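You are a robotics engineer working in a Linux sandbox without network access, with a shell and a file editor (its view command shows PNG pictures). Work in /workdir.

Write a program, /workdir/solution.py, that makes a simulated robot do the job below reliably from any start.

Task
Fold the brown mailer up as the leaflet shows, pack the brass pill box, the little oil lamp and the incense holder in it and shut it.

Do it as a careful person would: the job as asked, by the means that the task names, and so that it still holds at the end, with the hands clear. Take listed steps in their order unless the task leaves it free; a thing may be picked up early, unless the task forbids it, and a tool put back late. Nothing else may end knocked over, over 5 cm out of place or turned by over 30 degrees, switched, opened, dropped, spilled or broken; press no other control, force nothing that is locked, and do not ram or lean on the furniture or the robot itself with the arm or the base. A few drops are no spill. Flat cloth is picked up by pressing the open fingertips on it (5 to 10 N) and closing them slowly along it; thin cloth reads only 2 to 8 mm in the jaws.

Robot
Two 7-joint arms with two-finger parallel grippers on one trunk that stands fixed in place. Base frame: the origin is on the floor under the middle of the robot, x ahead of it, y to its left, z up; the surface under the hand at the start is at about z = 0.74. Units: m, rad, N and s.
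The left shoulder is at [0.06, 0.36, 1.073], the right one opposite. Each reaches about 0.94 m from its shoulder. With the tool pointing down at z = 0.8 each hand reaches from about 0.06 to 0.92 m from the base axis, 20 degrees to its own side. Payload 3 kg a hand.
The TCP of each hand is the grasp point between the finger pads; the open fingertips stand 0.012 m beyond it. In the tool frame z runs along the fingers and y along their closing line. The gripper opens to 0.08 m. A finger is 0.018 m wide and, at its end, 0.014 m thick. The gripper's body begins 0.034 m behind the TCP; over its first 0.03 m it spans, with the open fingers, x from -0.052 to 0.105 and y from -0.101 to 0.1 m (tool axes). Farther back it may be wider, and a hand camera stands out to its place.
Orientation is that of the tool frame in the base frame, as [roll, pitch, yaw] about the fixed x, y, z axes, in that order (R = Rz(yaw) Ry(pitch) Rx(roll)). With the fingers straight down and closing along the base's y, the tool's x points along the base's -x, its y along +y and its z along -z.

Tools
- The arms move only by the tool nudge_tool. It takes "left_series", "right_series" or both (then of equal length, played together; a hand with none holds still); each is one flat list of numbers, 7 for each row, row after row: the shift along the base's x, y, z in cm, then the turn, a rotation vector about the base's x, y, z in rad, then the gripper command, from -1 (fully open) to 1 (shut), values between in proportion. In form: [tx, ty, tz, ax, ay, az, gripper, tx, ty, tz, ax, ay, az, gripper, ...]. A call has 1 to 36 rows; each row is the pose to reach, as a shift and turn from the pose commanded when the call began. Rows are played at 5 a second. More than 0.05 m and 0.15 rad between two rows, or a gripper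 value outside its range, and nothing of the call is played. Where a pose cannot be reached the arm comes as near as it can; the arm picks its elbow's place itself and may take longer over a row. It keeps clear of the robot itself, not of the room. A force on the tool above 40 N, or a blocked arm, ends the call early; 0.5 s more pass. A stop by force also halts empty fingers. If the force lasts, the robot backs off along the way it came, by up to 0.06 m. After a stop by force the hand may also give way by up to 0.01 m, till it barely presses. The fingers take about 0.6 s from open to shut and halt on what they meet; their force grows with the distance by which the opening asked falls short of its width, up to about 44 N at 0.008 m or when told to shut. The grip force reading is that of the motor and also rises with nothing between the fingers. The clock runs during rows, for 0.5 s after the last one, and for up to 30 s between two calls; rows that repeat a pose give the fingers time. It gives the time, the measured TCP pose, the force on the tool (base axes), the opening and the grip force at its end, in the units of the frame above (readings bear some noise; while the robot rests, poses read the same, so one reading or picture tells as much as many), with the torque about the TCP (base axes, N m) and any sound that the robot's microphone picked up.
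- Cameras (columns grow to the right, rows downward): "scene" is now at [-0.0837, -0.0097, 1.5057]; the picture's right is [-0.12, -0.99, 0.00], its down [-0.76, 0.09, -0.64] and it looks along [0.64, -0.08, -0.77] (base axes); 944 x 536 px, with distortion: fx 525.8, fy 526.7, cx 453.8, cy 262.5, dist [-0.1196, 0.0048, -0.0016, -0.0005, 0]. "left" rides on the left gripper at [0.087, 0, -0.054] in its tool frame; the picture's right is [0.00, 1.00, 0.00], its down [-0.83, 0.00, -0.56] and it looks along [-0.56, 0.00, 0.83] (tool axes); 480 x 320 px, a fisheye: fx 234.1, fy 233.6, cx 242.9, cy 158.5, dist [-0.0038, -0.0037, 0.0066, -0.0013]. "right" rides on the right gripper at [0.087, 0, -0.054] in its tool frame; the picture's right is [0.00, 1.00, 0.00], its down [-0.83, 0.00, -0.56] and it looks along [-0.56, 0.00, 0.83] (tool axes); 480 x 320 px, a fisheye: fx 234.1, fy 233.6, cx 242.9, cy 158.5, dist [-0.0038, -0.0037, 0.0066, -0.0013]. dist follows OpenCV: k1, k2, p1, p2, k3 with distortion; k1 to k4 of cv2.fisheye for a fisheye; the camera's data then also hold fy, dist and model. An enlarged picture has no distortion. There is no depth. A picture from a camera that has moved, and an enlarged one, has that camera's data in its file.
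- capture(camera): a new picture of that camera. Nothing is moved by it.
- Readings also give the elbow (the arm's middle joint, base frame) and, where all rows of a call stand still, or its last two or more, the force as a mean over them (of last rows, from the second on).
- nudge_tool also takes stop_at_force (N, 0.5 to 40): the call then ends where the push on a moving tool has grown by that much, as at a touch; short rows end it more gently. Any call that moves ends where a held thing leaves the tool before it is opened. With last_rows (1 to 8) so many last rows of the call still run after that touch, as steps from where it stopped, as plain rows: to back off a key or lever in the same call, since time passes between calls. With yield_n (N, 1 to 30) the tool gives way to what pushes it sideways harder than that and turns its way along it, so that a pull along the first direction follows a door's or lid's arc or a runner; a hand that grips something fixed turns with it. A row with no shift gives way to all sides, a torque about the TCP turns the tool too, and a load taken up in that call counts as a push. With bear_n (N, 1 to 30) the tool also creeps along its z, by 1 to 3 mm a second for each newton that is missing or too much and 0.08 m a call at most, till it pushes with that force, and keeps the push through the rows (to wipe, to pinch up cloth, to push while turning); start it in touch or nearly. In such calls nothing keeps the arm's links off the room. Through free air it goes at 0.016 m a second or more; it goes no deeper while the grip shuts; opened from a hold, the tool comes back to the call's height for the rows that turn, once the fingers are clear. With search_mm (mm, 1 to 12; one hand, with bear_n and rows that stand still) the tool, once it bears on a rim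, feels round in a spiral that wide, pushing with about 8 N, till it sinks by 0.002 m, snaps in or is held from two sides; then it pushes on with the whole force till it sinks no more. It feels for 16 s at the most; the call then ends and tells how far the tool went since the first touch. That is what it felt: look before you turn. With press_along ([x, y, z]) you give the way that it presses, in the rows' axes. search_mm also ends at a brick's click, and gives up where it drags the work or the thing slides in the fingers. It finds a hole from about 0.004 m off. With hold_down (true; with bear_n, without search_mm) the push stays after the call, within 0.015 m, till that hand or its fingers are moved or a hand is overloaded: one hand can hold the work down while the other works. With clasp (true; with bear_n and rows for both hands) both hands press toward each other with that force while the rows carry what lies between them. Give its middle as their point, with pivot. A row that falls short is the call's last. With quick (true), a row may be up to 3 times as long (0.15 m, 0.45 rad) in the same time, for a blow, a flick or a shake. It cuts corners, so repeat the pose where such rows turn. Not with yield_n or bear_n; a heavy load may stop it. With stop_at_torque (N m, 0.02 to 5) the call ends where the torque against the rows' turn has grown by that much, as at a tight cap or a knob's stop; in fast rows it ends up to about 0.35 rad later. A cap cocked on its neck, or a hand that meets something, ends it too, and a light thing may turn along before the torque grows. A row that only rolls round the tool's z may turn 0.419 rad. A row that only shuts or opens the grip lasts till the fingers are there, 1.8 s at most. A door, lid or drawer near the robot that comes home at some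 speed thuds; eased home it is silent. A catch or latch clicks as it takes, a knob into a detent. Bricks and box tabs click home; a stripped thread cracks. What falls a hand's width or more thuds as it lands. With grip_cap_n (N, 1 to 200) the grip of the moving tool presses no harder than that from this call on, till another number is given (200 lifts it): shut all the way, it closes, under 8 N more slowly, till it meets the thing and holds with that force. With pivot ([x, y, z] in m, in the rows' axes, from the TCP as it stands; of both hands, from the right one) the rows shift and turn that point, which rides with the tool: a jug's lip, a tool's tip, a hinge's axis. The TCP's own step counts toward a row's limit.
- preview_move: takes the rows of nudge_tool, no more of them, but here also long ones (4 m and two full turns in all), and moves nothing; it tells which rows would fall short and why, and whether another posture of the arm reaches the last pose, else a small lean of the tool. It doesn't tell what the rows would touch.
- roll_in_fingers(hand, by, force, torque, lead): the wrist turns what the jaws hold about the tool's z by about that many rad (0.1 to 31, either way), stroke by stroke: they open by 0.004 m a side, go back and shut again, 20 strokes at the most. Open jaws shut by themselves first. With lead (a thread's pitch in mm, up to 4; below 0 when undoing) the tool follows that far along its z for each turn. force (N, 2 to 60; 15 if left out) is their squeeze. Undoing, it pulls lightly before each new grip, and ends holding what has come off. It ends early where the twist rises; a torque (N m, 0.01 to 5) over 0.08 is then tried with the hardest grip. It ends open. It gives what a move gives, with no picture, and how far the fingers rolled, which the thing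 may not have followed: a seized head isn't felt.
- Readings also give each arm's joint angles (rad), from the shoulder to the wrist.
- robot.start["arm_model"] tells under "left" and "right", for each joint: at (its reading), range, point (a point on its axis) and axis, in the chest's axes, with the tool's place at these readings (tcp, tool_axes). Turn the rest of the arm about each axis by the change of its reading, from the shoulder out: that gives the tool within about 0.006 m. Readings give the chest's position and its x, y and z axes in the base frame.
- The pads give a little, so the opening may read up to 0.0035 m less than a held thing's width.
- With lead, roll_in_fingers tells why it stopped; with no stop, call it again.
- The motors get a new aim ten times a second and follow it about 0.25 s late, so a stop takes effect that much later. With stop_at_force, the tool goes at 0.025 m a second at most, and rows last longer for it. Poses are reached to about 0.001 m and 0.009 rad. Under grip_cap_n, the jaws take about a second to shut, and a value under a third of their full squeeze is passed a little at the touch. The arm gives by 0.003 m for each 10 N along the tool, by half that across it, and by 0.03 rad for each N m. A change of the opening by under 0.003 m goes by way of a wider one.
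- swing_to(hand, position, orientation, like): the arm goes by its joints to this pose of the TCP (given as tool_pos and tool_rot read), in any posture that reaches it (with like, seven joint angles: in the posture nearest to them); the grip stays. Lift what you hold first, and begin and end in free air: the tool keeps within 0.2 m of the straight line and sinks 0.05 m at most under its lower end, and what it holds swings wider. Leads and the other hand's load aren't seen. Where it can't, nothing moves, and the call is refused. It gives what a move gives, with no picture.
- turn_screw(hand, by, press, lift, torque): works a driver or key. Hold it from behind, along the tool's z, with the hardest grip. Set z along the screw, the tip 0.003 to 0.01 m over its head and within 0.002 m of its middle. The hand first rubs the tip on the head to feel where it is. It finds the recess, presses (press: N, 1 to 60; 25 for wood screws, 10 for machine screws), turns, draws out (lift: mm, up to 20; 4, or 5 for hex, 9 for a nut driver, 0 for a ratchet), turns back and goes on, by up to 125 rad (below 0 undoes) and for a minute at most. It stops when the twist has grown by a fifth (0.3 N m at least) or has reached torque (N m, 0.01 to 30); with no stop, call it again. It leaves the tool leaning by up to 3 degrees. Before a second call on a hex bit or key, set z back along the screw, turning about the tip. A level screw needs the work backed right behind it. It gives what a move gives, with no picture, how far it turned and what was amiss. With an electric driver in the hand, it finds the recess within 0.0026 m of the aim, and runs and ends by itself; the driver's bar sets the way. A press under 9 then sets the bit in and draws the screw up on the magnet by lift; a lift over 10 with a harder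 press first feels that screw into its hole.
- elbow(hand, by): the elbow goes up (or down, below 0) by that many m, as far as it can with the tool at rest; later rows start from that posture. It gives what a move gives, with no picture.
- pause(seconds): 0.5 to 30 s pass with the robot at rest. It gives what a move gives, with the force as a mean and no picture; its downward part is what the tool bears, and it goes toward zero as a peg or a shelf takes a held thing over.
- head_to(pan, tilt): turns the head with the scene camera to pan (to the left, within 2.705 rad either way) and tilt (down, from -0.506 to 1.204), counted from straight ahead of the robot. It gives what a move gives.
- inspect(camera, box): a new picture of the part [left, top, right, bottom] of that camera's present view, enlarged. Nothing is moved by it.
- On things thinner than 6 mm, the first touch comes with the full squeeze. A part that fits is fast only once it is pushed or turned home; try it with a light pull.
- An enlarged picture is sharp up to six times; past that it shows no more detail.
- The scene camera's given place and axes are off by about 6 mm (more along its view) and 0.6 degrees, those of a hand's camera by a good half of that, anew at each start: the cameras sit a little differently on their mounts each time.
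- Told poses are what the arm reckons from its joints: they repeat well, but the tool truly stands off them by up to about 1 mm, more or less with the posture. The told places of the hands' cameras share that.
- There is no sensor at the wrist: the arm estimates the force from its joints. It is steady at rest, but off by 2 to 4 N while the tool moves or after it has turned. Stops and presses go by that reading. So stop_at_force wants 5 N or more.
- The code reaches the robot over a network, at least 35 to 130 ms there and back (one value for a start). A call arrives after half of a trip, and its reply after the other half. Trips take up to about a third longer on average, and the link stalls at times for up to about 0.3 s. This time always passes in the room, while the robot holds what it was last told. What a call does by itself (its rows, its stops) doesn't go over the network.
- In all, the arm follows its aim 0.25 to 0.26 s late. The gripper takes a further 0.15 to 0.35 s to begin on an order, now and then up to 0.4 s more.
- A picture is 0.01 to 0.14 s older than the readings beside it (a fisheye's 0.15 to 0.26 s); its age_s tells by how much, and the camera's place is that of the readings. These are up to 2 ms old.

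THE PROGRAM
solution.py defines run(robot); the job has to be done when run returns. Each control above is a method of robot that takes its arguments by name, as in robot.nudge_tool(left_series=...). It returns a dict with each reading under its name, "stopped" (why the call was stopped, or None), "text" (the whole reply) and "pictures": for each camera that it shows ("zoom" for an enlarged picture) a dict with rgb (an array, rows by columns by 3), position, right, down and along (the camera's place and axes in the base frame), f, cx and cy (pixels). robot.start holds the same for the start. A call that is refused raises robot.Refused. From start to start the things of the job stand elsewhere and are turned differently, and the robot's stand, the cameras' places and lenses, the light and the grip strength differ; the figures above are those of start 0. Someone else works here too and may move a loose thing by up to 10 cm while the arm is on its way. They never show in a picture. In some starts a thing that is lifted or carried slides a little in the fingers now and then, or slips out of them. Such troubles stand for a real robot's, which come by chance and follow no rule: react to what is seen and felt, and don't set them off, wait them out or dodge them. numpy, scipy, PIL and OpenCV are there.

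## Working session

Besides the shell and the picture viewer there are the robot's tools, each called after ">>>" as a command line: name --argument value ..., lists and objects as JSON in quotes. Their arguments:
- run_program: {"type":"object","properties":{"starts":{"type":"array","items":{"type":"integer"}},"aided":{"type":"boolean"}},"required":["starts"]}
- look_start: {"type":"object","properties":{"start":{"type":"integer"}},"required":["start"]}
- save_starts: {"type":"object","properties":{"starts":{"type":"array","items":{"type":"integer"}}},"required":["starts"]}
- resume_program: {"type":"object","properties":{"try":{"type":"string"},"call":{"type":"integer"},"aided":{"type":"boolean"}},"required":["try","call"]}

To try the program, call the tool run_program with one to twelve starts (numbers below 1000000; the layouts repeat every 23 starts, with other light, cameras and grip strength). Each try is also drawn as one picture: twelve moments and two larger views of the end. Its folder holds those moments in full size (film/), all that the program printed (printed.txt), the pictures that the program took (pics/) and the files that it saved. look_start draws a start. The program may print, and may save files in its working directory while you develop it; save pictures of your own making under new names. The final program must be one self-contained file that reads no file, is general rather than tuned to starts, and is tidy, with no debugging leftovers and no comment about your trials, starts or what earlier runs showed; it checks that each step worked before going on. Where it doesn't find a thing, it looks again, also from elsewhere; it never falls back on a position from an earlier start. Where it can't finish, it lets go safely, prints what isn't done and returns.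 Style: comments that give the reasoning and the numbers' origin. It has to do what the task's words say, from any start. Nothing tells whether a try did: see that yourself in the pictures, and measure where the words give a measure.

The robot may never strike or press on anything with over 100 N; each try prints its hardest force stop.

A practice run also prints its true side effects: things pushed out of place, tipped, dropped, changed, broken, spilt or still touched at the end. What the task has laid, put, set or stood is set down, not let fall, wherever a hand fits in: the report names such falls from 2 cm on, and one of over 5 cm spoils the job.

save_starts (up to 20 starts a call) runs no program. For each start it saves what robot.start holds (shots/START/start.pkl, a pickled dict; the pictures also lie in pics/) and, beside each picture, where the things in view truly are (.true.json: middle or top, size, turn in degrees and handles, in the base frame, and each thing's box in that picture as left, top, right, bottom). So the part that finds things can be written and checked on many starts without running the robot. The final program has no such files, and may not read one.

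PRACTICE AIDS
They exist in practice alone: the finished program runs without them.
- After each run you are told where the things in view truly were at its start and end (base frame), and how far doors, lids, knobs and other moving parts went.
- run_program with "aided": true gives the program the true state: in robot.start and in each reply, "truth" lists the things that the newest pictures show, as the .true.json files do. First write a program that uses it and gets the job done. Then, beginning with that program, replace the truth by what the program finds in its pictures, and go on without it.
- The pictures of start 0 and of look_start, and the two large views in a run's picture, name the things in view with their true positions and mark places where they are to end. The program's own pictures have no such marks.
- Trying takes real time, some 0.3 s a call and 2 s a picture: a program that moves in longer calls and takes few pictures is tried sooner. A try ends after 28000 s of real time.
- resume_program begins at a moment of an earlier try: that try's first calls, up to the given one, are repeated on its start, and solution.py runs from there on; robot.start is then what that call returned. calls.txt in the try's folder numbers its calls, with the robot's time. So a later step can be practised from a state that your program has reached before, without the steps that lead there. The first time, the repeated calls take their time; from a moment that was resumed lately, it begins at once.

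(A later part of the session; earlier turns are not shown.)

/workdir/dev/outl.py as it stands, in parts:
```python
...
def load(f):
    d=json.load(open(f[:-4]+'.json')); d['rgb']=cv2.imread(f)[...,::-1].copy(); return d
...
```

```bash
cd /workdir/dev; cat d_things.py f_flow.py
```

```text
# thing: (its width, height of the fingertips on it, lean of the hand, its place (u, v) in the box).
# The hand's body rests on the side walls when the fingertips are 0.02 m up, so the things are
# held high; only the holder has no flanks but those of its base. The places leave the flap and
# the wings free, and the lean keeps the back of the hand off the upright lid.
THINGS = {HOLDER: (0.040, 0.004, 0, (-0.018, 0.0)),
          LAMP: (0.042, 0.013, 14, (0.012, -0.036)),
          PILL_BOX: (0.045, 0.012, 14, (0.012, 0.036))}


class Handling(Bench):
    """Finds, moves and packs the brass things."""

    def loose_things(self):
        """Where things lie on the table in the last scene picture."""
        plan = self.plan
        return plan.things(plan.distance(~self.ground) > 0.008, plan.silhouette(self.box, self.folds))

    def examine(self, side, xy):
        """Look at the thing near xy with the hand camera: (which it is, its middle, its spout's
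        heading), or None. Two views with the wrist turned show the camera's own error, as that
        turns with the wrist; and they differ by more if the thing has just been moved."""
        for _ in range(4):
            views, turns = [], [turn("z", side * angle)[:2, :2] for angle in (30, -30)]
            for angle in (30, -30):
                self.go({side: self.over(side, self.box.from_base([*xy, 0]), self.box.axes.T @ aim(side, 180 + angle), OPEN) + [STAY] * 2})
                plan = self.view_hand(side, xy, 0.14, 0.001, 0.015)
                ground = plan.distance(~plan.fill([self.table_top])) > 0.005
                near = plan.things(ground, plan.distance(plan.silhouette(self.box, self.folds)) < 0.008)
                view = near and plan.identify(min(near, key=lambda p: np.linalg.norm(p - xy)))
                if not view:
                    return None
                views.append(view)
                if np.linalg.norm(view[1] - xy) > 0.03:
                    break
            else:
                error = np.linalg.solve(turns[0] - turns[1], views[0][1] - views[1][1])
                self.examined(views, error, view[1] - turns[1] @ error)
                if views[0][0] == view[0] and np.linalg.norm(error) < 0.012:
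                    return view[0], view[1] - turns[1] @ error, view[2]
            xy = view[1]
        return None

    def pick_up(self, side, thing, xy, spout):
        """Grip the examined thing and lift it a little. Returns the turn of the wrist."""
        width, height, lean, _ = THINGS[thing]
        if spout is not None:
            heading = (spout - self.box.yaw + 90) % 180 - 90      # the jaws take the rim beside the spout
        else:
            others = [p for p in self.loose_things() if np.linalg.norm(p - xy) > 0.035] + [xy + 1]

            def room(angle):
                jaw = 0.042 * turn("z", self.box.yaw + angle)[:2, 1]
                return min(0.05, *(np.linalg.norm(xy + s * jaw - p) for s in (1, -1) for p in others))
            heading = max((0, 30, -30, 60, -60, 90), key=room)
        R, opening = turn("z", heading) @ aim(side, 180, back=-lean), width + 0.025
        p = self.box.from_base([*xy, TABLE + height]) - TIP * R[:, 2]
        self.go({side: [(p + 0.07 * UP, R, opening), (p + 0.028 * UP, R, opening), STAY]})
        self.go({side: [(p, R, opening)]}, step=0.007, stop_at_force=10)
        self.go({side: [STAY, (p, R, SHUT)] + [STAY] * 6}, grip_cap_n=25)
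        self.log('gripped ' + thing)
        if abs(self.width(side) - width) > 0.006:
            raise Stopped("the fingers missed the " + thing)
        self.go({side: [(p + 0.008 * UP, R, SHUT), STAY]}, step=0.004)

    def carry(self, side, thing, places, **options):
        """Take the held thing through these (u, v, height of its foot); turn the wrist straight
        on the way if told."""
        _, height, lean, _ = THINGS[thing]
        R = aim(side, 180, back=-lean)
        self.go({side: [(np.array([u, v, z + height]) - TIP * R[:, 2], R, SHUT) for u, v, z in places]}, **options)

    def release(self, side, opening, lift):
        self.go({side: [STAY, (None, None, opening)] + [STAY] * 3}, grip_cap_n=200)
        self.go({side: [(self.at(side) + lift * UP, None, None)]}, step=0.02)

    def headroom(self, xy, to):
        """Things are carried just over the table, unless the way leads over another one."""
        way = np.linspace(xy, to, 30)
        crossed = any(np.linalg.norm(way - p, axis=1).min() < 0.085 for p in self.loose_things() if np.linalg.norm(p - xy) > 0.035)
        return 0.03 if crossed else 0.008

    def work_area(self, target):
        """Where no thing may lie: on the blank's way to the target, and where hands pass low."""
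        plan, box = self.plan, self.box
        u, v, _ = np.moveaxis(target.from_base(np.dstack([plan.grid, np.zeros(plan.grid.shape[:2])])), -1, 0)
        swept = plan.fill([box.to_base([(*p, 0) for p in rectangle(-0.09, 0.09, -0.185, 0.185)])[:, :2]])
        for t in np.linspace(0, 1, 8):
            swept |= plan.silhouette(box.toward(target, t), self.folds)
        return (plan.distance(swept) < 0.055) | (abs(v) < np.where(u < 0.06, 0.385, 0.31))

    def parking_place(self, xy, area):
        """The free place nearest to xy, well off the table's edges, the leaflet and other things."""
        plan = self.plan
        card = plan.distance(plan.silhouette(self.box, self.folds)) < 0.02
        large = [blob for blob in plan.blobs(~plan.table & ~card & self.ground, 0.07)] + [np.zeros_like(card)]
        free = ((plan.distance(area) > 0.02) & (plan.distance(~self.ground) > 0.06) & (plan.grid[..., 0] < 0.78)
                & (plan.distance(np.any(large, axis=0)) > 0.12) & (plan.grid[..., 1] * xy[1] > 0))
        for p in self.loose_things():
            if np.linalg.norm(p - xy) > 0.035:
                free &= np.linalg.norm(plan.grid - p, axis=-1) > 0.1
        if not free.any():
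            raise Failed("there is no free place to put a thing aside")
        return plan.grid[free][np.linalg.norm(plan.grid[free] - xy, axis=1).argmin()]

    def handle(self, xy, destination):
        """Pick up the thing near xy and hand it to destination(side, thing, its place). If it is
        gone or slips, the hand withdraws; the next look shows where it is."""
        side = LEFT if xy[1] > 0 else RIGHT
        try:
            found = self.examine(side, xy)
            if found:
                destination(side, *found)
        except Stopped as why:
            print("trying again:", why)
            self.release(side, self.width(side) + 0.007, 0.06)

    def make_room(self, target):
        """Put aside the things that lie where the folding needs room."""
        def put_aside(side, thing, xy, spout):
            place = self.parking_place(xy, area)
            height = self.headroom(xy, place)
            here, there = (self.box.from_base([*p, 0])[:2] for p in (xy, place))
            self.pick_up(side, thing, xy, spout)
            self.go({side: [(self.at(side) + (height - 0.008) * UP, None, None)]})
            self.carry(side, thing, [(*there, height)], step=0.025)
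            self.carry(side, thing, [(*there, 0.001)], step=0.006)
            self.release(side, THINGS[thing][0] + 0.025, 0.05)
        for _ in range(10):
            area = self.work_area(target)
            in_the_way = [p for p in self.loose_things() if self.plan.sample(area, p[None])[0] > 0.5]
            if not in_the_way:
                return
            self.handle(max(in_the_way, key=lambda p: abs(p[1])), put_aside)
            self.look()
        raise Failed("a thing is still in the way")

    def pack(self):
        """The holder goes in first, since the fingers that bring the others pass over its base."""
        packed, known = set(), []

        def put_in(side, thing, xy, spout):
            known.append((thing, xy))
            if thing != HOLDER and HOLDER not in packed:
                return
            _, grip, lean, (u, v) = THINGS[thing]
            beside = (-0.01, side * 0.29)
            height = self.headroom(xy, self.box.to_base([*beside, 0])[:2])
            self.pick_up(side, thing, xy, spout)
            self.go({side: [(self.at(side) + (height - 0.008) * UP, None, None)]})
            self.carry(side, thing, [(*beside, height), (-0.01, side * 0.22, 0.02), (-0.01, side * 0.17, 0.04),
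                                     (-0.01, side * 0.15, 0.08), (-0.01, v, 0.08), (u, v, 0.05)], step=0.025)
            self.carry(side, thing, [(u, v, 0.021 + 0.00037 * lean - grip)], step=0.008); self.log('down')
            self.release(side, self.width(side) + 0.007, 0.07)
            packed.add(thing)
            self.go({side: [(np.array([-0.02, side * 0.28, CLEAR]), None, None)]})
        for _ in range(12):
            loose = self.loose_things()
            if not loose:
                return
            waiting = [p for p in loose if HOLDER in packed or not any(t != HOLDER and np.linalg.norm(p - xy) < 0.03 for t, xy in known)]
            self.handle(min(waiting or loose, key=lambda p: p[1]), put_in)
            self.look()
        raise Failed("not all things are packed")


class Job(Folding):
    """The steps in the leaflet's order. A look at the mailer checks each of them."""

    def attempt(self, move, expected, least, from_left=()):
        """Make the move, which should leave the expected folds, till the panels named in least
        are seen folded at least that far; those in from_left need the view from the side."""
        for _ in range(3):
            try:
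                move()
            except Stopped as why:
                print("trying again:", why)
                self.withdraw()
            self.folds.update(expected)
            self.look(*(name for name in least if name not in from_left))
            if from_left:
                self.look_from_left(*from_left)
            if all(self.folds[name] >= angle for name, angle in least.items()):
                return
        raise Failed("it springs back or is missed")

    def find(self):
        self.look()
        self.line_up()

    def front_wall(self):
        # Folding it far over presses its ears on the side panels, which bends them back a little.
        self.attempt(self.fold_front_wall, {"front wall": 87, "left front ear": -13, "right front ear": -13}, {"front wall": 70})

    def back_wall(self):
        self.attempt(self.fold_back_wall, {"back wall": 75}, {"back wall": 64})

    def ears(self):
        def both_sides():
            self.fold_ears(LEFT)
            self.fold_ears(RIGHT)
        front, back = (["left " + ear, "right " + ear] for ear in ("front ear", "back ear"))
        self.attempt(both_sides, dict.fromkeys(front + back, 80), {"back wall": 55, **dict.fromkeys(front + back, 50)}, front)

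    def side_wall(self, side):
        wall, ears = HAND[side] + " side wall", [HAND[side] + " front ear", HAND[side] + " back ear"]
        self.attempt(partial(self.raise_side_wall, side), {wall: 48}, {wall: 38, "back wall": 0})
        self.lock_side_wall(side)
        self.folds.update(dict.fromkeys([wall, HAND[side] + " wall top", HAND[side] + " inner wall", "front wall", "back wall", *ears], 90))
        self.look(wall)
        if self.folds[wall] < 78:
            raise Failed("the wall has sprung open")
        self.folds[wall] = 90

    def wings(self):
        for side, hand in HAND.items():
            self.attempt(partial(self.fold_wing, side), {hand + " wing": 93}, {hand + " wing": 75, "lid": -45})

    def flap(self):
        self.attempt(partial(self.fold_flap, LEFT), {"flap": 52}, {"flap": 35, "lid": -45})

    def lid(self):
        self.attempt(partial(self.tuck_in, LEFT), {"lid": 90, "flap": 90}, {"lid": 87}, ["lid"])

    def steps(self):
        return [("lining up the blank", self.find), ("the front wall", self.front_wall), ("the back wall", self.back_wall),
                ("the ears", self.ears), ("the right wall", partial(self.side_wall, RIGHT)),
                ("the left wall", partial(self.side_wall, LEFT)), ("packing", self.pack), ("the wings", self.wings),
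                ("the flap", self.flap), ("shutting the lid", self.lid)]
```

```bash
cd /workdir/dev; cat b_sight.py; cat y_dev.py z_run.py z_final.py
```

```text
# The mailer, measured in pictures and by touch. Its frame has the origin on the table under the
# middle of the floor; u runs from the front wall to the lid.
CARD = 0.003
HALF_DEPTH, HALF_WIDTH, WALL = 0.0565, 0.0983, 0.063
EAR_HINGE, EAR_EDGE, PANEL_EDGE = 0.095, 0.148, 0.23
LID_HINGE, FLAP_HINGE, WING_HINGE, WING_EDGE = 0.1192, 0.229, 0.088, 0.142


def rectangle(u0, u1, v0, v1):
    return [(u0, v0), (u1, v0), (u1, v1), (u0, v1)]


def blank_panels():
    """{panel: (the panel it hangs on, a point of its crease, the crease's direction, outline)}"""
    panels = {
        "floor": (None, (0, 0), (0, 0), rectangle(-HALF_DEPTH, HALF_DEPTH, -HALF_WIDTH, HALF_WIDTH)),
        "front wall": ("floor", (-HALF_DEPTH, 0), (0, 1), rectangle(-HALF_DEPTH - WALL, -HALF_DEPTH, -EAR_HINGE, EAR_HINGE)),
        "back wall": ("floor", (HALF_DEPTH, 0), (0, -1), rectangle(HALF_DEPTH, LID_HINGE, -EAR_HINGE, EAR_HINGE)),
        "lid": ("back wall", (LID_HINGE, 0), (0, -1), rectangle(LID_HINGE, FLAP_HINGE, -WING_HINGE, WING_HINGE)),
        "flap": ("lid", (FLAP_HINGE, 0), (0, -1), [(FLAP_HINGE, -0.083), (0.273, -0.083), (0.287, -0.068),
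                                                   (0.287, 0.068), (0.273, 0.083), (FLAP_HINGE, 0.083)])}
    ear = [(0.06, EAR_HINGE), (0.06, EAR_EDGE), (0.102, EAR_EDGE), (0.116, 0.125), (0.117, EAR_HINGE)]
    wing = [(0.122, WING_HINGE), (0.125, 0.101), (0.135, 0.116), (0.15, 0.13), (0.17, WING_EDGE),
            (0.205, WING_EDGE), (0.224, WING_HINGE)]
    for side, hand in HAND.items():
        for name, parent, outline in (
                ("front ear", "front wall", [(-u, v) for u, v in ear]), ("back ear", "back wall", ear),
                ("wing", "lid", wing), ("side wall", "floor", rectangle(-0.058, 0.058, HALF_WIDTH, 0.1614)),
                ("wall top", hand + " side wall", rectangle(-0.055, 0.055, 0.1614, 0.1681)),
                ("inner wall", hand + " wall top", [(-0.0545, 0.1681), (0.0545, 0.1681), (0.051, PANEL_EDGE), (-0.051, PANEL_EDGE)])):
            panels[hand + " " + name] = (parent, (0, side * outline[0][1]), (side, 0), [(u, side * v) for u, v in outline])
    return panels


PANELS = blank_panels()


def placements(folds):
    """{panel: (rotation, shift)} from the flat blank to the mailer with these folds (degrees)."""
    placed = {None: (np.eye(3), np.zeros(3))}
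    for name, (parent, point, direction, _) in PANELS.items():
        bend = Rotation.from_rotvec(np.array([*direction, 0]) * np.radians(folds.get(name, 0))).as_matrix()
        crease, (R, shift) = np.array([*point, CARD / 2]), placed[parent]
        placed[name] = R @ bend, shift + R @ (crease - bend @ crease)
    return placed


def project(picture, points):
    """Pixels of points of the base frame, by OpenCV's lens models."""
    axes = np.array([picture["right"], picture["down"], picture["along"]])
    x, y, z = np.moveaxis((points - picture["position"]) @ axes.T, -1, 0)
    k, r = picture["dist"], np.hypot(x, y) + 1e-9
    angle = np.arctan2(r, z)
    if picture["model"] == "fisheye":
        scale = angle * np.polyval([*k[::-1], 1], angle ** 2) / r
        x, y = x * scale, y * scale
    else:
        x, y, r2 = x / z, y / z, (r / z) ** 2
        scale = np.polyval([k[4], k[1], k[0], 1], r2)
        x, y = (x * scale + 2 * k[2] * x * y + k[3] * (r2 + 2 * x * x),
                y * scale + 2 * k[3] * x * y + k[2] * (r2 + 2 * y * y))
    pixels = np.stack([picture["f"] * x + picture["cx"], picture["fy"] * y + picture["cy"]], -1)
    # Beyond about 1 rad from the axis the polynomials no longer describe the lenses.
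    return np.where(angle[..., None] < 1.0, pixels, -10).astype(np.float32)


class Plan:
    """A picture redrawn as a map of a level plane, with x along its columns and y along its rows.
    Whatever stands above the plane lies on the map like a shadow cast from the camera."""

    def __init__(self, picture, low, high, pixel, height=0.0):
        self.low, self.pixel, self.z = np.array(low, float), pixel, TABLE + height
        self.camera = np.array(picture["position"])
        self.grid = np.stack(np.meshgrid(*(np.arange(a, b, pixel) for a, b in zip(low, high))), -1)
        pixels = project(picture, np.dstack([self.grid, np.full(self.grid.shape[:2], self.z)]))
        rgb = cv2.GaussianBlur(picture["rgb"].astype(np.float32), (0, 0), 0.6)
        red, green, blue = np.moveaxis(cv2.remap(rgb, pixels, None, cv2.INTER_LINEAR), -1, 0)
        # Shares of the brightness do not change in shadow. Green leads by about 0.08 on the table,
        # by 0 on the white arms and by -0.07 on card and brass; a colour cast shifts all alike.
        total = red + green + blue + 20
        lead = np.minimum(green - red, green - blue) / total
        level = np.median(lead[lead > 0.035]) if (lead > 0.035).any() else 0.08
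        self.brown = np.clip(np.maximum((level - lead) / 0.15, (total - 600) / 100), 0, 1).astype(np.float32)   # glare too
        self.table = self.brown < 0.3
        self.blue = (blue - np.maximum(red, green)) / total > 0.06

    def pixels(self, xy):
        return (np.asarray(xy) - self.low) / self.pixel

    def sample(self, image, xy):
        at = self.pixels(xy)
        return map_coordinates(image.astype(np.float32), [at[..., 1], at[..., 0]], order=1)

    def shadow(self, points):
        rays = points - self.camera
        return self.camera[:2] + rays[..., :2] * (self.z - self.camera[2]) / rays[..., 2:]

    def lifted(self, xy, height):
        """Where a point at this height above the table is whose shadow lies at xy."""
        return self.camera[:2] + (xy - self.camera[:2]) * (self.camera[2] - TABLE - height) / (self.camera[2] - self.z)

    def fill(self, outlines):
        mask = np.zeros(self.table.shape, np.uint8)
        for outline in outlines:
            cv2.fillPoly(mask, [np.round(self.pixels(outline) * 16).astype(np.int32)], 1, shift=4)
        return mask > 0

    def distance(self, mask):
        """Every pixel's distance from the mask."""
        return cv2.distanceTransform((~mask).astype(np.uint8), cv2.DIST_L2, 5) * self.pixel

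    def blobs(self, mask, thinnest):
        """The connected parts of the mask that are at least this thick."""
        core = self.distance(~mask) > thinnest / 2
        count, labels = cv2.connectedComponents((self.distance(core) <= thinnest / 2).astype(np.uint8))
        return [labels == i for i in range(1, count)]

    def faces(self, frame, folds):
        """The shadows of both faces of every panel: {(panel, face): outline}."""
        placed = placements(folds)
        return {(name, z): self.shadow(frame.to_base(np.array([(*p, z) for p in panel[3]]) @ placed[name][0].T + placed[name][1]))
                for name, panel in PANELS.items() for z in (0, CARD)}

    def silhouette(self, frame, folds):
        return self.fill(self.faces(frame, folds).values())

    def table_top(self):
        """The outline of the table: the hull of all large green areas."""
        green = [self.grid[blob] for blob in self.blobs(self.table, 0.04)]
        return cv2.convexHull(np.vstack(green).astype(np.float32))[:, 0] if green else None

    def front_edge(self):
        """The table's front edge as (x at y = 0, slope); the card that hangs over it is an outlier."""
        green = np.any(self.blobs(self.table, 0.01), axis=0)
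        rows = np.flatnonzero(green.any(1) & (abs(self.grid[:, 0, 1]) < 0.45))
        x, y = self.grid[rows, green[rows].argmax(1)].T
        return least_squares(lambda q: q[0] + q[1] * y - x + self.pixel / 2, [np.percentile(x, 30), 0], loss="cauchy", f_scale=0.002).x

    def evidence(self, ground):
        """On the ground 1 for card and -1 for bare table; 0 for all else."""
        return (ground * np.where(self.table, -1, self.brown > 0.7)).astype(np.float32)

    def best_folds(self, ground, frame, folds, names):
        """The folds with those named set, in turn, to the angles whose silhouette fits best.
        Where the silhouette can't tell angles apart, the given one stands."""
        evidence = self.evidence(ground)
        for name in names:
            given = folds.get(name, 0)
            tries = [{**folds, name: angle} for angle in (given, *range(-12, 97, 6))]
            folds = max(tries, key=lambda f: evidence[self.silhouette(frame, f)].sum() - abs(f[name] - given))
        return folds

    def search(self, ground, frame, folds, turns, reach):
        """The frame within reach, and turned by one of these angles, whose silhouette fits best."""
        margin, best = int(reach / self.pixel), (-np.inf, frame)
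        evidence = np.pad(self.evidence(ground), margin)
        for angle in turns:
            mask = self.silhouette(Frame(frame.x, frame.y, frame.yaw + angle), folds).astype(np.uint8)
            left, top, width, height = cv2.boundingRect(mask)
            window = evidence[top:top + height + 2 * margin, left:left + width + 2 * margin]
            scores = cv2.matchTemplate(window, mask[top:top + height, left:left + width].astype(np.float32), cv2.TM_CCORR)
            _, score, _, at = cv2.minMaxLoc(scores)
            if score > best[0]:
                best = score, Frame(*(np.array([frame.x, frame.y]) + (np.array(at) - margin) * self.pixel), frame.yaw + angle)
        return best[1]

    def fit(self, frame, folds, free=()):
        """Refine the frame and the free folds, so that the silhouette lies on the steps from card
        to table. Returns both and the share of the silhouette's rim that lies on such a step."""
        def model(q):
            return Frame(*q[:3]), {**folds, **dict(zip(free, q[3:]))}

        def rim(q):
            """Ten points on each edge of each face, and their edges' directions."""
            corners = list(self.faces(*model(q)).values())
            start, edge = np.vstack(corners), np.vstack([np.roll(c, -1, 0) - c for c in corners])
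            return (start[:, None] + np.linspace(0.08, 0.92, 10)[:, None] * edge[:, None]).reshape(-1, 2), edge.repeat(10, 0)
        guess = q = np.array([frame.x, frame.y, frame.yaw, *(folds.get(name, 0) for name in free)])
        for reach in (0.02, 0.012, 0.006):
            points, edges = rim(q)
            length = np.linalg.norm(edges, axis=1) + 1e-9
            normals = edges[:, ::-1] * [1, -1] / length[:, None]
            inside = self.silhouette(*model(q))
            ahead, behind = (self.sample(inside, points + s * 1.5 * self.pixel * normals) > 0.5 for s in (1, -1))
            on_rim = np.flatnonzero(ahead != behind)
            outward = (normals * np.where(behind, 1, -1)[:, None])[on_rim]
            offsets = np.arange(-reach, reach, 0.0005)
            lines = points[on_rim, None] + offsets[:, None] * outward[:, None]
            drop = self.sample(self.brown, lines - 0.004 * outward[:, None]) - self.sample(self.brown, lines + 0.004 * outward[:, None])
            peak = np.maximum(drop - 0.8 * drop.max(1, keepdims=True), 0) * (abs(offsets - offsets[drop.argmax(1), None]) < 0.004) + 1e-9
            steps = points[on_rim] + ((peak @ offsets) / peak.sum(1))[:, None] * outward
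            found = drop.max(1) > 0.45

            def misses(q):
                return ((rim(q)[0][on_rim] - steps) * outward).sum(1)
            # Long edges count for more. A weak pull toward the guess settles what no edge shows.
            weights = found * np.sqrt(length[on_rim] / 0.1)
            scale = np.array([0.001, 0.001, 0.5] + [1] * len(free))
            q = least_squares(lambda q: np.r_[weights * misses(q), 2e-5 * (q - guess) / scale], q,
                              loss="cauchy", f_scale=reach / 6, x_scale=scale).x
        return (*model(q), np.average(found & (abs(misses(q)) < 0.004), weights=length[on_rim]))

    def things(self, ground, card):
        """Middles of the small brass things on the ground, apart from the card."""
        places = []
        for blob in self.blobs(ground & ~self.table & (self.distance(card) > 0.006), 0.012):
            # A thing covers some 15 to 25 square cm, or less where the card hides it.
            if 0.0005 < blob.sum() * self.pixel ** 2 < 0.004 and np.mean(self.brown[blob] > 0.7) > 0.3:
                places.append(self.lifted(self.grid[blob].mean(0), 0.013))
        return places

    def identify(self, xy):
        """From a close view: (which thing is near xy, its middle, the heading of its spout or None)."""
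        ring = self.grid[self.blue & (np.linalg.norm(self.grid - xy, axis=-1) < 0.035)]
        if len(ring) * self.pixel ** 2 > 0.00015:
            return PILL_BOX, self.lifted(np.array(cv2.minEnclosingCircle(ring.astype(np.float32))[0]), 0.019), None
        # The walls of the other two look green, so what is not green is the rim seen from above.
        angles, radii = np.radians(np.arange(0, 360, 5)), np.arange(0.01, 0.04, 0.0005)
        rays = np.c_[np.cos(angles), np.sin(angles)]
        for _ in range(2):
            outside = self.sample(self.brown, xy + radii[:, None] * rays[:, None]) < 0.35
            ends = outside.any(1)
            if ends.mean() < 0.6:
                return None
            rim = (xy + radii[outside.argmax(1), None] * rays)[ends]
            circle = least_squares(lambda q: np.linalg.norm(rim - q[:2], axis=1) - q[2], [*xy, 0.02], loss="cauchy", f_scale=0.0005)
            xy = circle.x[:2]
        bulge = np.maximum(circle.fun - 0.002, 0)
        if np.count_nonzero(bulge) >= 4:
            spout = bulge @ (rim - xy)
            return LAMP, self.lifted(xy, 0.021), np.degrees(np.arctan2(spout[1], spout[0]))
        return HOLDER, self.lifted(xy, 0.009), None


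class Dev(Job):
    truth = {}; fresh = []; quiet = ()

    def note(self):
        T = self.reading.get('truth') or []
        self.fresh = [t['name'].replace('brown mailer ', '') for t in T]
        for n, t in zip(self.fresh, T): self.truth[n] = t

    def log(self, tag):
        self.note(); np.set_printoptions(precision=0, suppress=True, linewidth=200)
        f = lambda v: ','.join('%d' % round(x) for x in v)
        arms = ' '.join('%s F%s w%.0f' % (HAND[s][0], f(self.force(s) @ self.box.axes), self.width(s) * 1000) for s in HAND)
        line = [tag, '|', arms]
        if 'brown mailer' in self.truth:
            m = self.truth['brown mailer']
            ab = lambda n: ''.join(w[0] for w in n.split()) if n != 'lid' else n
            last = self.__dict__.setdefault('last', {})
            now = {n: self.truth[n]['now'] for n in sorted(self.fresh) if 'now' in self.truth[n] and abs(self.truth[n]['now'] - last.get(n, 0)) > 1.5}
            last.update(now)
            line += ['| box', f(self.box.from_base(m['centre'])[:2] * 1000), 'y%d' % round(m['yaw'] + 90 - self.box.yaw), 't%.0f' % m['tilt'] if m['tilt'] else '', *('%s=%.0f' % (ab(n), a) for n, a in now.items())]
        print(*line, *[l for l in self.reading.get('text', '').split('\n') if 'heard' in l], '#%d' % self.robot.n)

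    def seen(self, box, folds, free, share):
        self.note(); m = self.truth.get('brown mailer')
        err = 'err %.1f,%.1f,%.1f' % ((box.x - m['centre'][0]) * 1e3, (box.y - m['centre'][1]) * 1e3, box.yaw - m['yaw'] - 90) if m else ''
        print('seen %.3f,%.3f,%.1f' % (box.x, box.y, box.yaw), 'share %.2f' % share, err, *('%s=%.0f' % (n, folds[n]) for n in free), '#%d' % self.robot.n)

    def examined(self, views, error, xy):
        self.note(); t = [t for n, t in self.truth.items() if views[0][0] in n]
        print('exam', views[0][0], views[1][0] == views[0][0], xy.round(3).tolist(), 'cam', (error * 1e3).round(1).tolist(), 'err', t and ((xy - t[0]['centre'][:2]) * 1e3).round(1).tolist())


class Counted:
    def __init__(self, robot, n=0):
        self.r, self.n, self.start, self.Refused = robot, n, robot.start, robot.Refused

    def __getattr__(self, name):
        def call(**kw):
            self.n += 1
            return getattr(self.r, name)(**kw)
        return call


def preview(j, paths):
    series = {}
    for side, path in paths.items():
        p0, R0, _ = j.goal[side]
        series[HAND[side] + "_series"] = [float(n) for p, R, w in path for n in (*(j.box.to_base(p) - p0) * 100, *Rotation.from_matrix(j.box.axes @ R @ R0.T).as_rotvec(), 0)]
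    try:
        return j.robot.preview_move(**series)["text"]
    except j.robot.Refused as e:
        return 'REF ' + str(e)


STAGE = [{}, {}, {"front wall": 87, "left front ear": -13, "right front ear": -13}, {"back wall": 75},
         {"left front ear": 82, "right front ear": 82, "left back ear": 75, "right back ear": 75, "back wall": 70},
         {"front wall": 90, "back wall": 90, **{"right " + n: 90 for n in ("front ear", "back ear", "side wall", "wall top", "inner wall")}},
         {"left " + n: 90 for n in ("front ear", "back ear", "side wall", "wall top", "inner wall")}, {}, {"left wing": 93, "right wing": 93}, {"flap": 52}]


def run(robot, first=FIRST, n=CALL):
    j = Dev(Counted(robot, n))
    if first:
        for d in STAGE[:first + 1]: j.folds.update(d)
        j.box = Frame(0.5, 0, 0); j.look(); m = j.truth['brown mailer']; j.calibrate(Frame(*m['centre'][:2], m['yaw'] + 90))
    for name, step in j.steps()[first:LAST]:
        print('==', name, '#%d' % j.robot.n)
        try:
            step()
        except Failed as why:
            import traceback
            print('FAILED', name, why, '#%d' % j.robot.n, [f.name + ':%d' % f.lineno for f in traceback.extract_tb(why.__traceback__)][2:]); j.log('failed'); return
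    j.log('end')


def run(robot):
    job = Job(robot)
    steps = job.steps()
    for done, (_, step) in enumerate(steps):
        try:
            step()
        except (Failed, robot.Refused) as why:
            print("Gave up:", why, "- not done:", ", ".join(name for name, _ in steps[done:]))
            with suppress(Failed, robot.Refused):
                job.withdraw()
                job.stand_back(LEFT, RIGHT)
            return
    print("The mailer is folded, packed and shut.")
```

```bash
cd /workdir/dev; cat kin.py; python - <<'E'
import pickle, numpy as np
s=pickle.load(open('/workdir/shots/7/start.pkl','rb'))
m=s['arm_model']['right']
print(m.keys())
for j in m['joints'] if 'joints' in m else m: print(j)
print({k:v for k,v in m.items() if k!='joints'})
E
sed -n 100,112p /workdir/runs/054_start7/calls.txt | cut -c1-400; tail -12 /workdir/runs/054_start7/printed.txt | cut -c1-300
```

```text
import pickle, numpy as np
from scipy.spatial.transform import Rotation as Rot
from scipy.optimize import least_squares
M=pickle.load(open('/workdir/shots/9/start.pkl','rb'))['arm_model']
CH=np.array([0,0,1.073])
def rod(a,t):
    K=np.array([[0,-a[2],a[1]],[a[2],0,-a[0]],[-a[1],a[0],0]]); return np.eye(3)+np.sin(t)*K+(1-np.cos(t))*K@K
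def fk(h,q):
    m=M[h]; R=np.eye(3); t=np.zeros(3); pts=[]; axs=[]
    for a,p,q0,qi in zip(m['axis'],m['point'],m['at'],q):
        a=np.array(a)/np.linalg.norm(a); p=np.array(p)
        pts.append(R@p+t+CH); axs.append(R@a)
        Ri=rod(a,qi-q0); t=t+R@(p-Ri@p); R=R@Ri
    return R@np.array(m['tcp'])+t+CH, R@np.array(m['tool_axes']).T, np.array(pts), np.array(axs)
def ik(h,p,R,q0=None,iters=60):
    m=M[h]; lo,hi=np.array(m['range']).T; q=np.array(m['at'] if q0 is None else q0,float)
    for i in range(iters):
        P,Q,pts,axs=fk(h,q); e=np.r_[p-P,0.3*Rot.from_matrix(R@Q.T).as_rotvec()]
        if np.abs(e).max()<1e-4: break
        J=np.r_[np.cross(axs,P-pts).T,0.3*axs.T]; w=np.ones(7)
        for _ in range(3):
            Jw=J*w; dq=w*(Jw.T@np.linalg.solve(Jw@Jw.T+1e-4*np.eye(6),e))
            dq*=min(1,0.2/(np.abs(dq).max()+1e-9))
            bad=((q+dq>hi)&(dq>0))|((q+dq<lo)&(dq<0))
            if not bad.any(): break
            w[bad]=0.0
        q=np.clip(q+dq*min(1,0.3/(np.abs(dq).max()+1e-9)),lo,hi)
    return q,np.abs(e).max(),np.minimum(q-lo,hi-q),pts
dict_keys(['at', 'range', 'point', 'axis', 'slides', 'tcp', 'tool_axes'])
at
range
point
axis
slides
tcp
tool_axes
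{'at': [-0.24173, -0.44366, 0.05219, 2.65203, 0.0267, 0.9334, -0.21066], 'range': [[-2.86234, 2.86234], [-1.72788, 1.72788], [-2.86234, 2.86234], [0.10472, 3.03687], [-2.86234, 2.86234], [-0.57596, 3.12414], [-3.64774, 2.07694]], 'point': [[0.06, -0.36, 0.0], [0.06, -0.36, 0.0], [-0.0717, -0.3275, 0.2854], [0.0016, -0.3412, 0.3208], [0.3517, -0.4139, 0.1584], [0.3517, -0.4139, 0.1584], [0.4377, -0.4324, 0.0513]], 'axis': [[0.0, 0.0, 1.0], [0.2393, 0.9709, 0.0], [-0.4168, 0.1027, 0.9032], [0.1933, 0.9809, -0.0224], [0.7855, -0.1684, -0.5955], [0.2089, 0.9779, -0.0009], [-0.0007, -0.0008, -1.0]], 'slides': [False, False, False, False, False, False, False], 'tcp': [0.4376, -0.4324, -0.0487], 'tool_axes': [[-1.0, -0.0001, 0.0007], [-0.0001, 1.0, -0.0008], [-0.0007, -0.0008, -1.0]]}
100 245.9 s nudge_tool
101 250.3 s nudge_tool
102 252.6 s nudge_tool
103 259.3 s nudge_tool
104 267.1 s nudge_tool
105 270.7 s nudge_tool
106 273.3 s nudge_tool
107 276.7 s nudge_tool
108 278.6 s nudge_tool
109 280.2 s nudge_tool
110 282.0 s nudge_tool
111 282.9 s nudge_tool
seen 0.447,-0.001,-0.7 share 0.99 err 0.9,0.5,-0.7 front wall=80 #75
== the back wall #75
peg | l F3,2,0 w3 r F1,0,6 w0 | box -1,1 y1 t17 fw=106 lfe=-18 rfe=-18 rlw=4 #81
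100 | l F2,4,15 w60 r F4,-2,8 w0 | box -2,2 y2  bw=94 fw=88 lfe=-16 lid=7 rlw=15 #85
over | l F-4,1,22 w74 r F1,1,10 w0 | box -3,2 y1  rlw=11 #91
seen 0.445,0.003,-0.4 share 0.88 err 0.6,0.7,-0.4 back wall=80 #95
== the ears #95
fe | l F3,1,0 w80 r F2,-1,0 w3 | box 0,-2 y0  fw=90 lfe=137 #101
be | l F0,2,1 w80 r F1,-3,0 w3 | box 1,-3 y-1  bw=88 lbe=127 lfe=80 #105
trying again: a pose is out of reach
FAILED the ears a pose is out of reach #111 ['attempt:1025', 'look:457', 'stand_back:430', 'go:416']
failed | l F1,0,1 w80 r F4,1,-4 w70 | box 0,-2 y0  fw=88 rlw=7 #111
```

```bash
cd /workdir; grep -n "" runs/054_start0/printed.txt | sed -n '1,200p' | cut -c1-200 | tail -45
```

```text
62:exam oil lamp True [0.498, -0.427] cam [-6.3, 5.5] err [3.4, -2.1]
63:gripped oil lamp | l F1,-1,1 w78 r F-1,0,0 w41 | box 0,0 y0  #209
64:down | l F1,-1,1 w78 r F-2,0,-2 w41 | box 0,0 y0  #213
65:seen 0.496,0.004,4.3 share 0.99 err -0.2,0.3,0.3 #218
66:exam pill box True [0.589, 0.327] cam [3.6, -1.0] err [-0.1, 0.2]
67:gripped pill box | l F2,0,0 w43 r F0,0,1 w80 | box 0,0 y0  #225
68:down | l F0,-1,0 w43 r F-1,-1,1 w80 | box 0,0 y0  #229
69:seen 0.496,0.005,4.2 share 0.99 err -0.4,0.7,0.2 #234
70:== the wings #234
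71:wing | l F-2,2,2 w0 r F-3,-5,3 w2 | box -2,-3 y1  llw=157 tf=0 #240
72:seen 0.494,0.003,5.1 share 0.99 err -0.2,-0.3,0.1 left wing=97 lid=-1 #244
73:wing | l F6,2,-1 w2 r F-2,1,1 w0 | box -3,1 y0  llw=93 lid=-1 rlw=157 #250
74:seen 0.491,0.003,5.4 share 1.00 err 0.1,-0.4,0.4 right wing=95 lid=-1 #254
75:== the flap #254
76:f90 | l F0,1,4 w2 r F-1,1,1 w80 | box 4,0 y0  lid=3 rlw=93 tf=88 #258
77:f rest | l F0,1,-1 w16 r F-1,0,-1 w80 | box 4,0 y0  lid=1 tf=51 #259
78:seen 0.495,0.003,5.6 share 0.99 err 0.1,-0.3,0.6 flap=68 lid=-1 #261
79:== shutting the lid #261
80:backstop | l F3,-1,-1 w80 r F0,2,2 w0 | box 0,0 y-1  #262
81:36/80 | l F4,-1,0 w60 r F-1,1,3 w0 | box 0,0 y-1  lid=37 tf=76 #264
82:44/102 | l F3,1,-1 w44 r F0,2,2 w0 | box 2,0 y0  lid=45 tf=97 #265
83:51/121 | l F3,0,-1 w41 r F-2,2,2 w0 | box 1,1 y0  lid=50 tf=121 #266
84:66/117 | l F2,2,4 w58 r F0,2,1 w0 | box 2,1 y0  lid=62 tf=114 #267
85:let go | l F8,1,0 w80 r F0,1,2 w0 | box -1,0 y-1  tf=96 #268
86:95 | l F4,4,12 w80 r F-1,2,2 w0 | box -3,1 y-1  fw=91 lid=85 tf=60 #269
87:up | l F5,0,-4 w80 r F-1,2,2 w0 | box -2,0 y-1  lid=55 tf=66 #270
88:seen 0.493,0.004,5.7 share 1.00 err 0.1,0.6,0.7 #273
89:from left {'lid': 48} | l F4,1,-5 w80 r F-1,1,0 w80 | box 0,-1 y-1  lid=46 #275
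90:backstop | l F4,0,-3 w80 r F0,1,2 w0 | box 0,-1 y-1  #276
91:36/80 | l F3,0,-2 w60 r F2,2,3 w0 | box 1,0 y-1  tf=70 #278
92:44/102 | l F3,0,-1 w44 r F3,2,3 w0 | box 2,-1 y0  lid=49 tf=96 #279
93:51/121 | l F-1,2,0 w44 r F5,2,3 w0 | box 2,-1 y0  lid=56 tf=119 #280
94:66/117 | l F3,1,-4 w67 r F2,2,4 w0 | box 2,-1 y0  lid=64 tf=109 #281
95:let go | l F7,0,-6 w80 r F0,3,4 w0 | box 1,-1 y-1  tf=106 #282
96:95 | l F7,0,3 w80 r F0,2,3 w0 | box -1,-1 y-1  fw=89 lid=91 tf=88 #283
97:up | l F5,1,-5 w80 r F0,1,3 w0 | box -1,-1 y-1  #284
98:seen 0.493,0.003,5.6 share 0.99 err 1.0,1.1,0.6 #287
99:from left {'lid': 84} | l F5,-1,-3 w80 r F0,0,0 w80 | box -1,-1 y-1  #289
100:backstop | l F4,0,-3 w80 r F0,2,2 w0 | box -1,-1 y-1  #290
101:95 | l F6,1,0 w80 r F-1,3,2 w0 | box -1,-1 y-1  #292
102:up | l F6,0,-5 w80 r F0,2,2 w0 | box -1,-1 y-1  #293
103:seen 0.493,0.003,5.6 share 0.99 err 1.1,0.9,0.6 #296
104:from left {'lid': 84} | l F5,0,-4 w80 r F-1,1,-1 w80 | box -1,-1 y-1  #298
105:FAILED shutting the lid it springs back or is missed #298 ['attempt:1030']
106:failed | l F5,0,-4 w80 r F-1,1,-1 w80 | box -1,-1 y-1  #298
```

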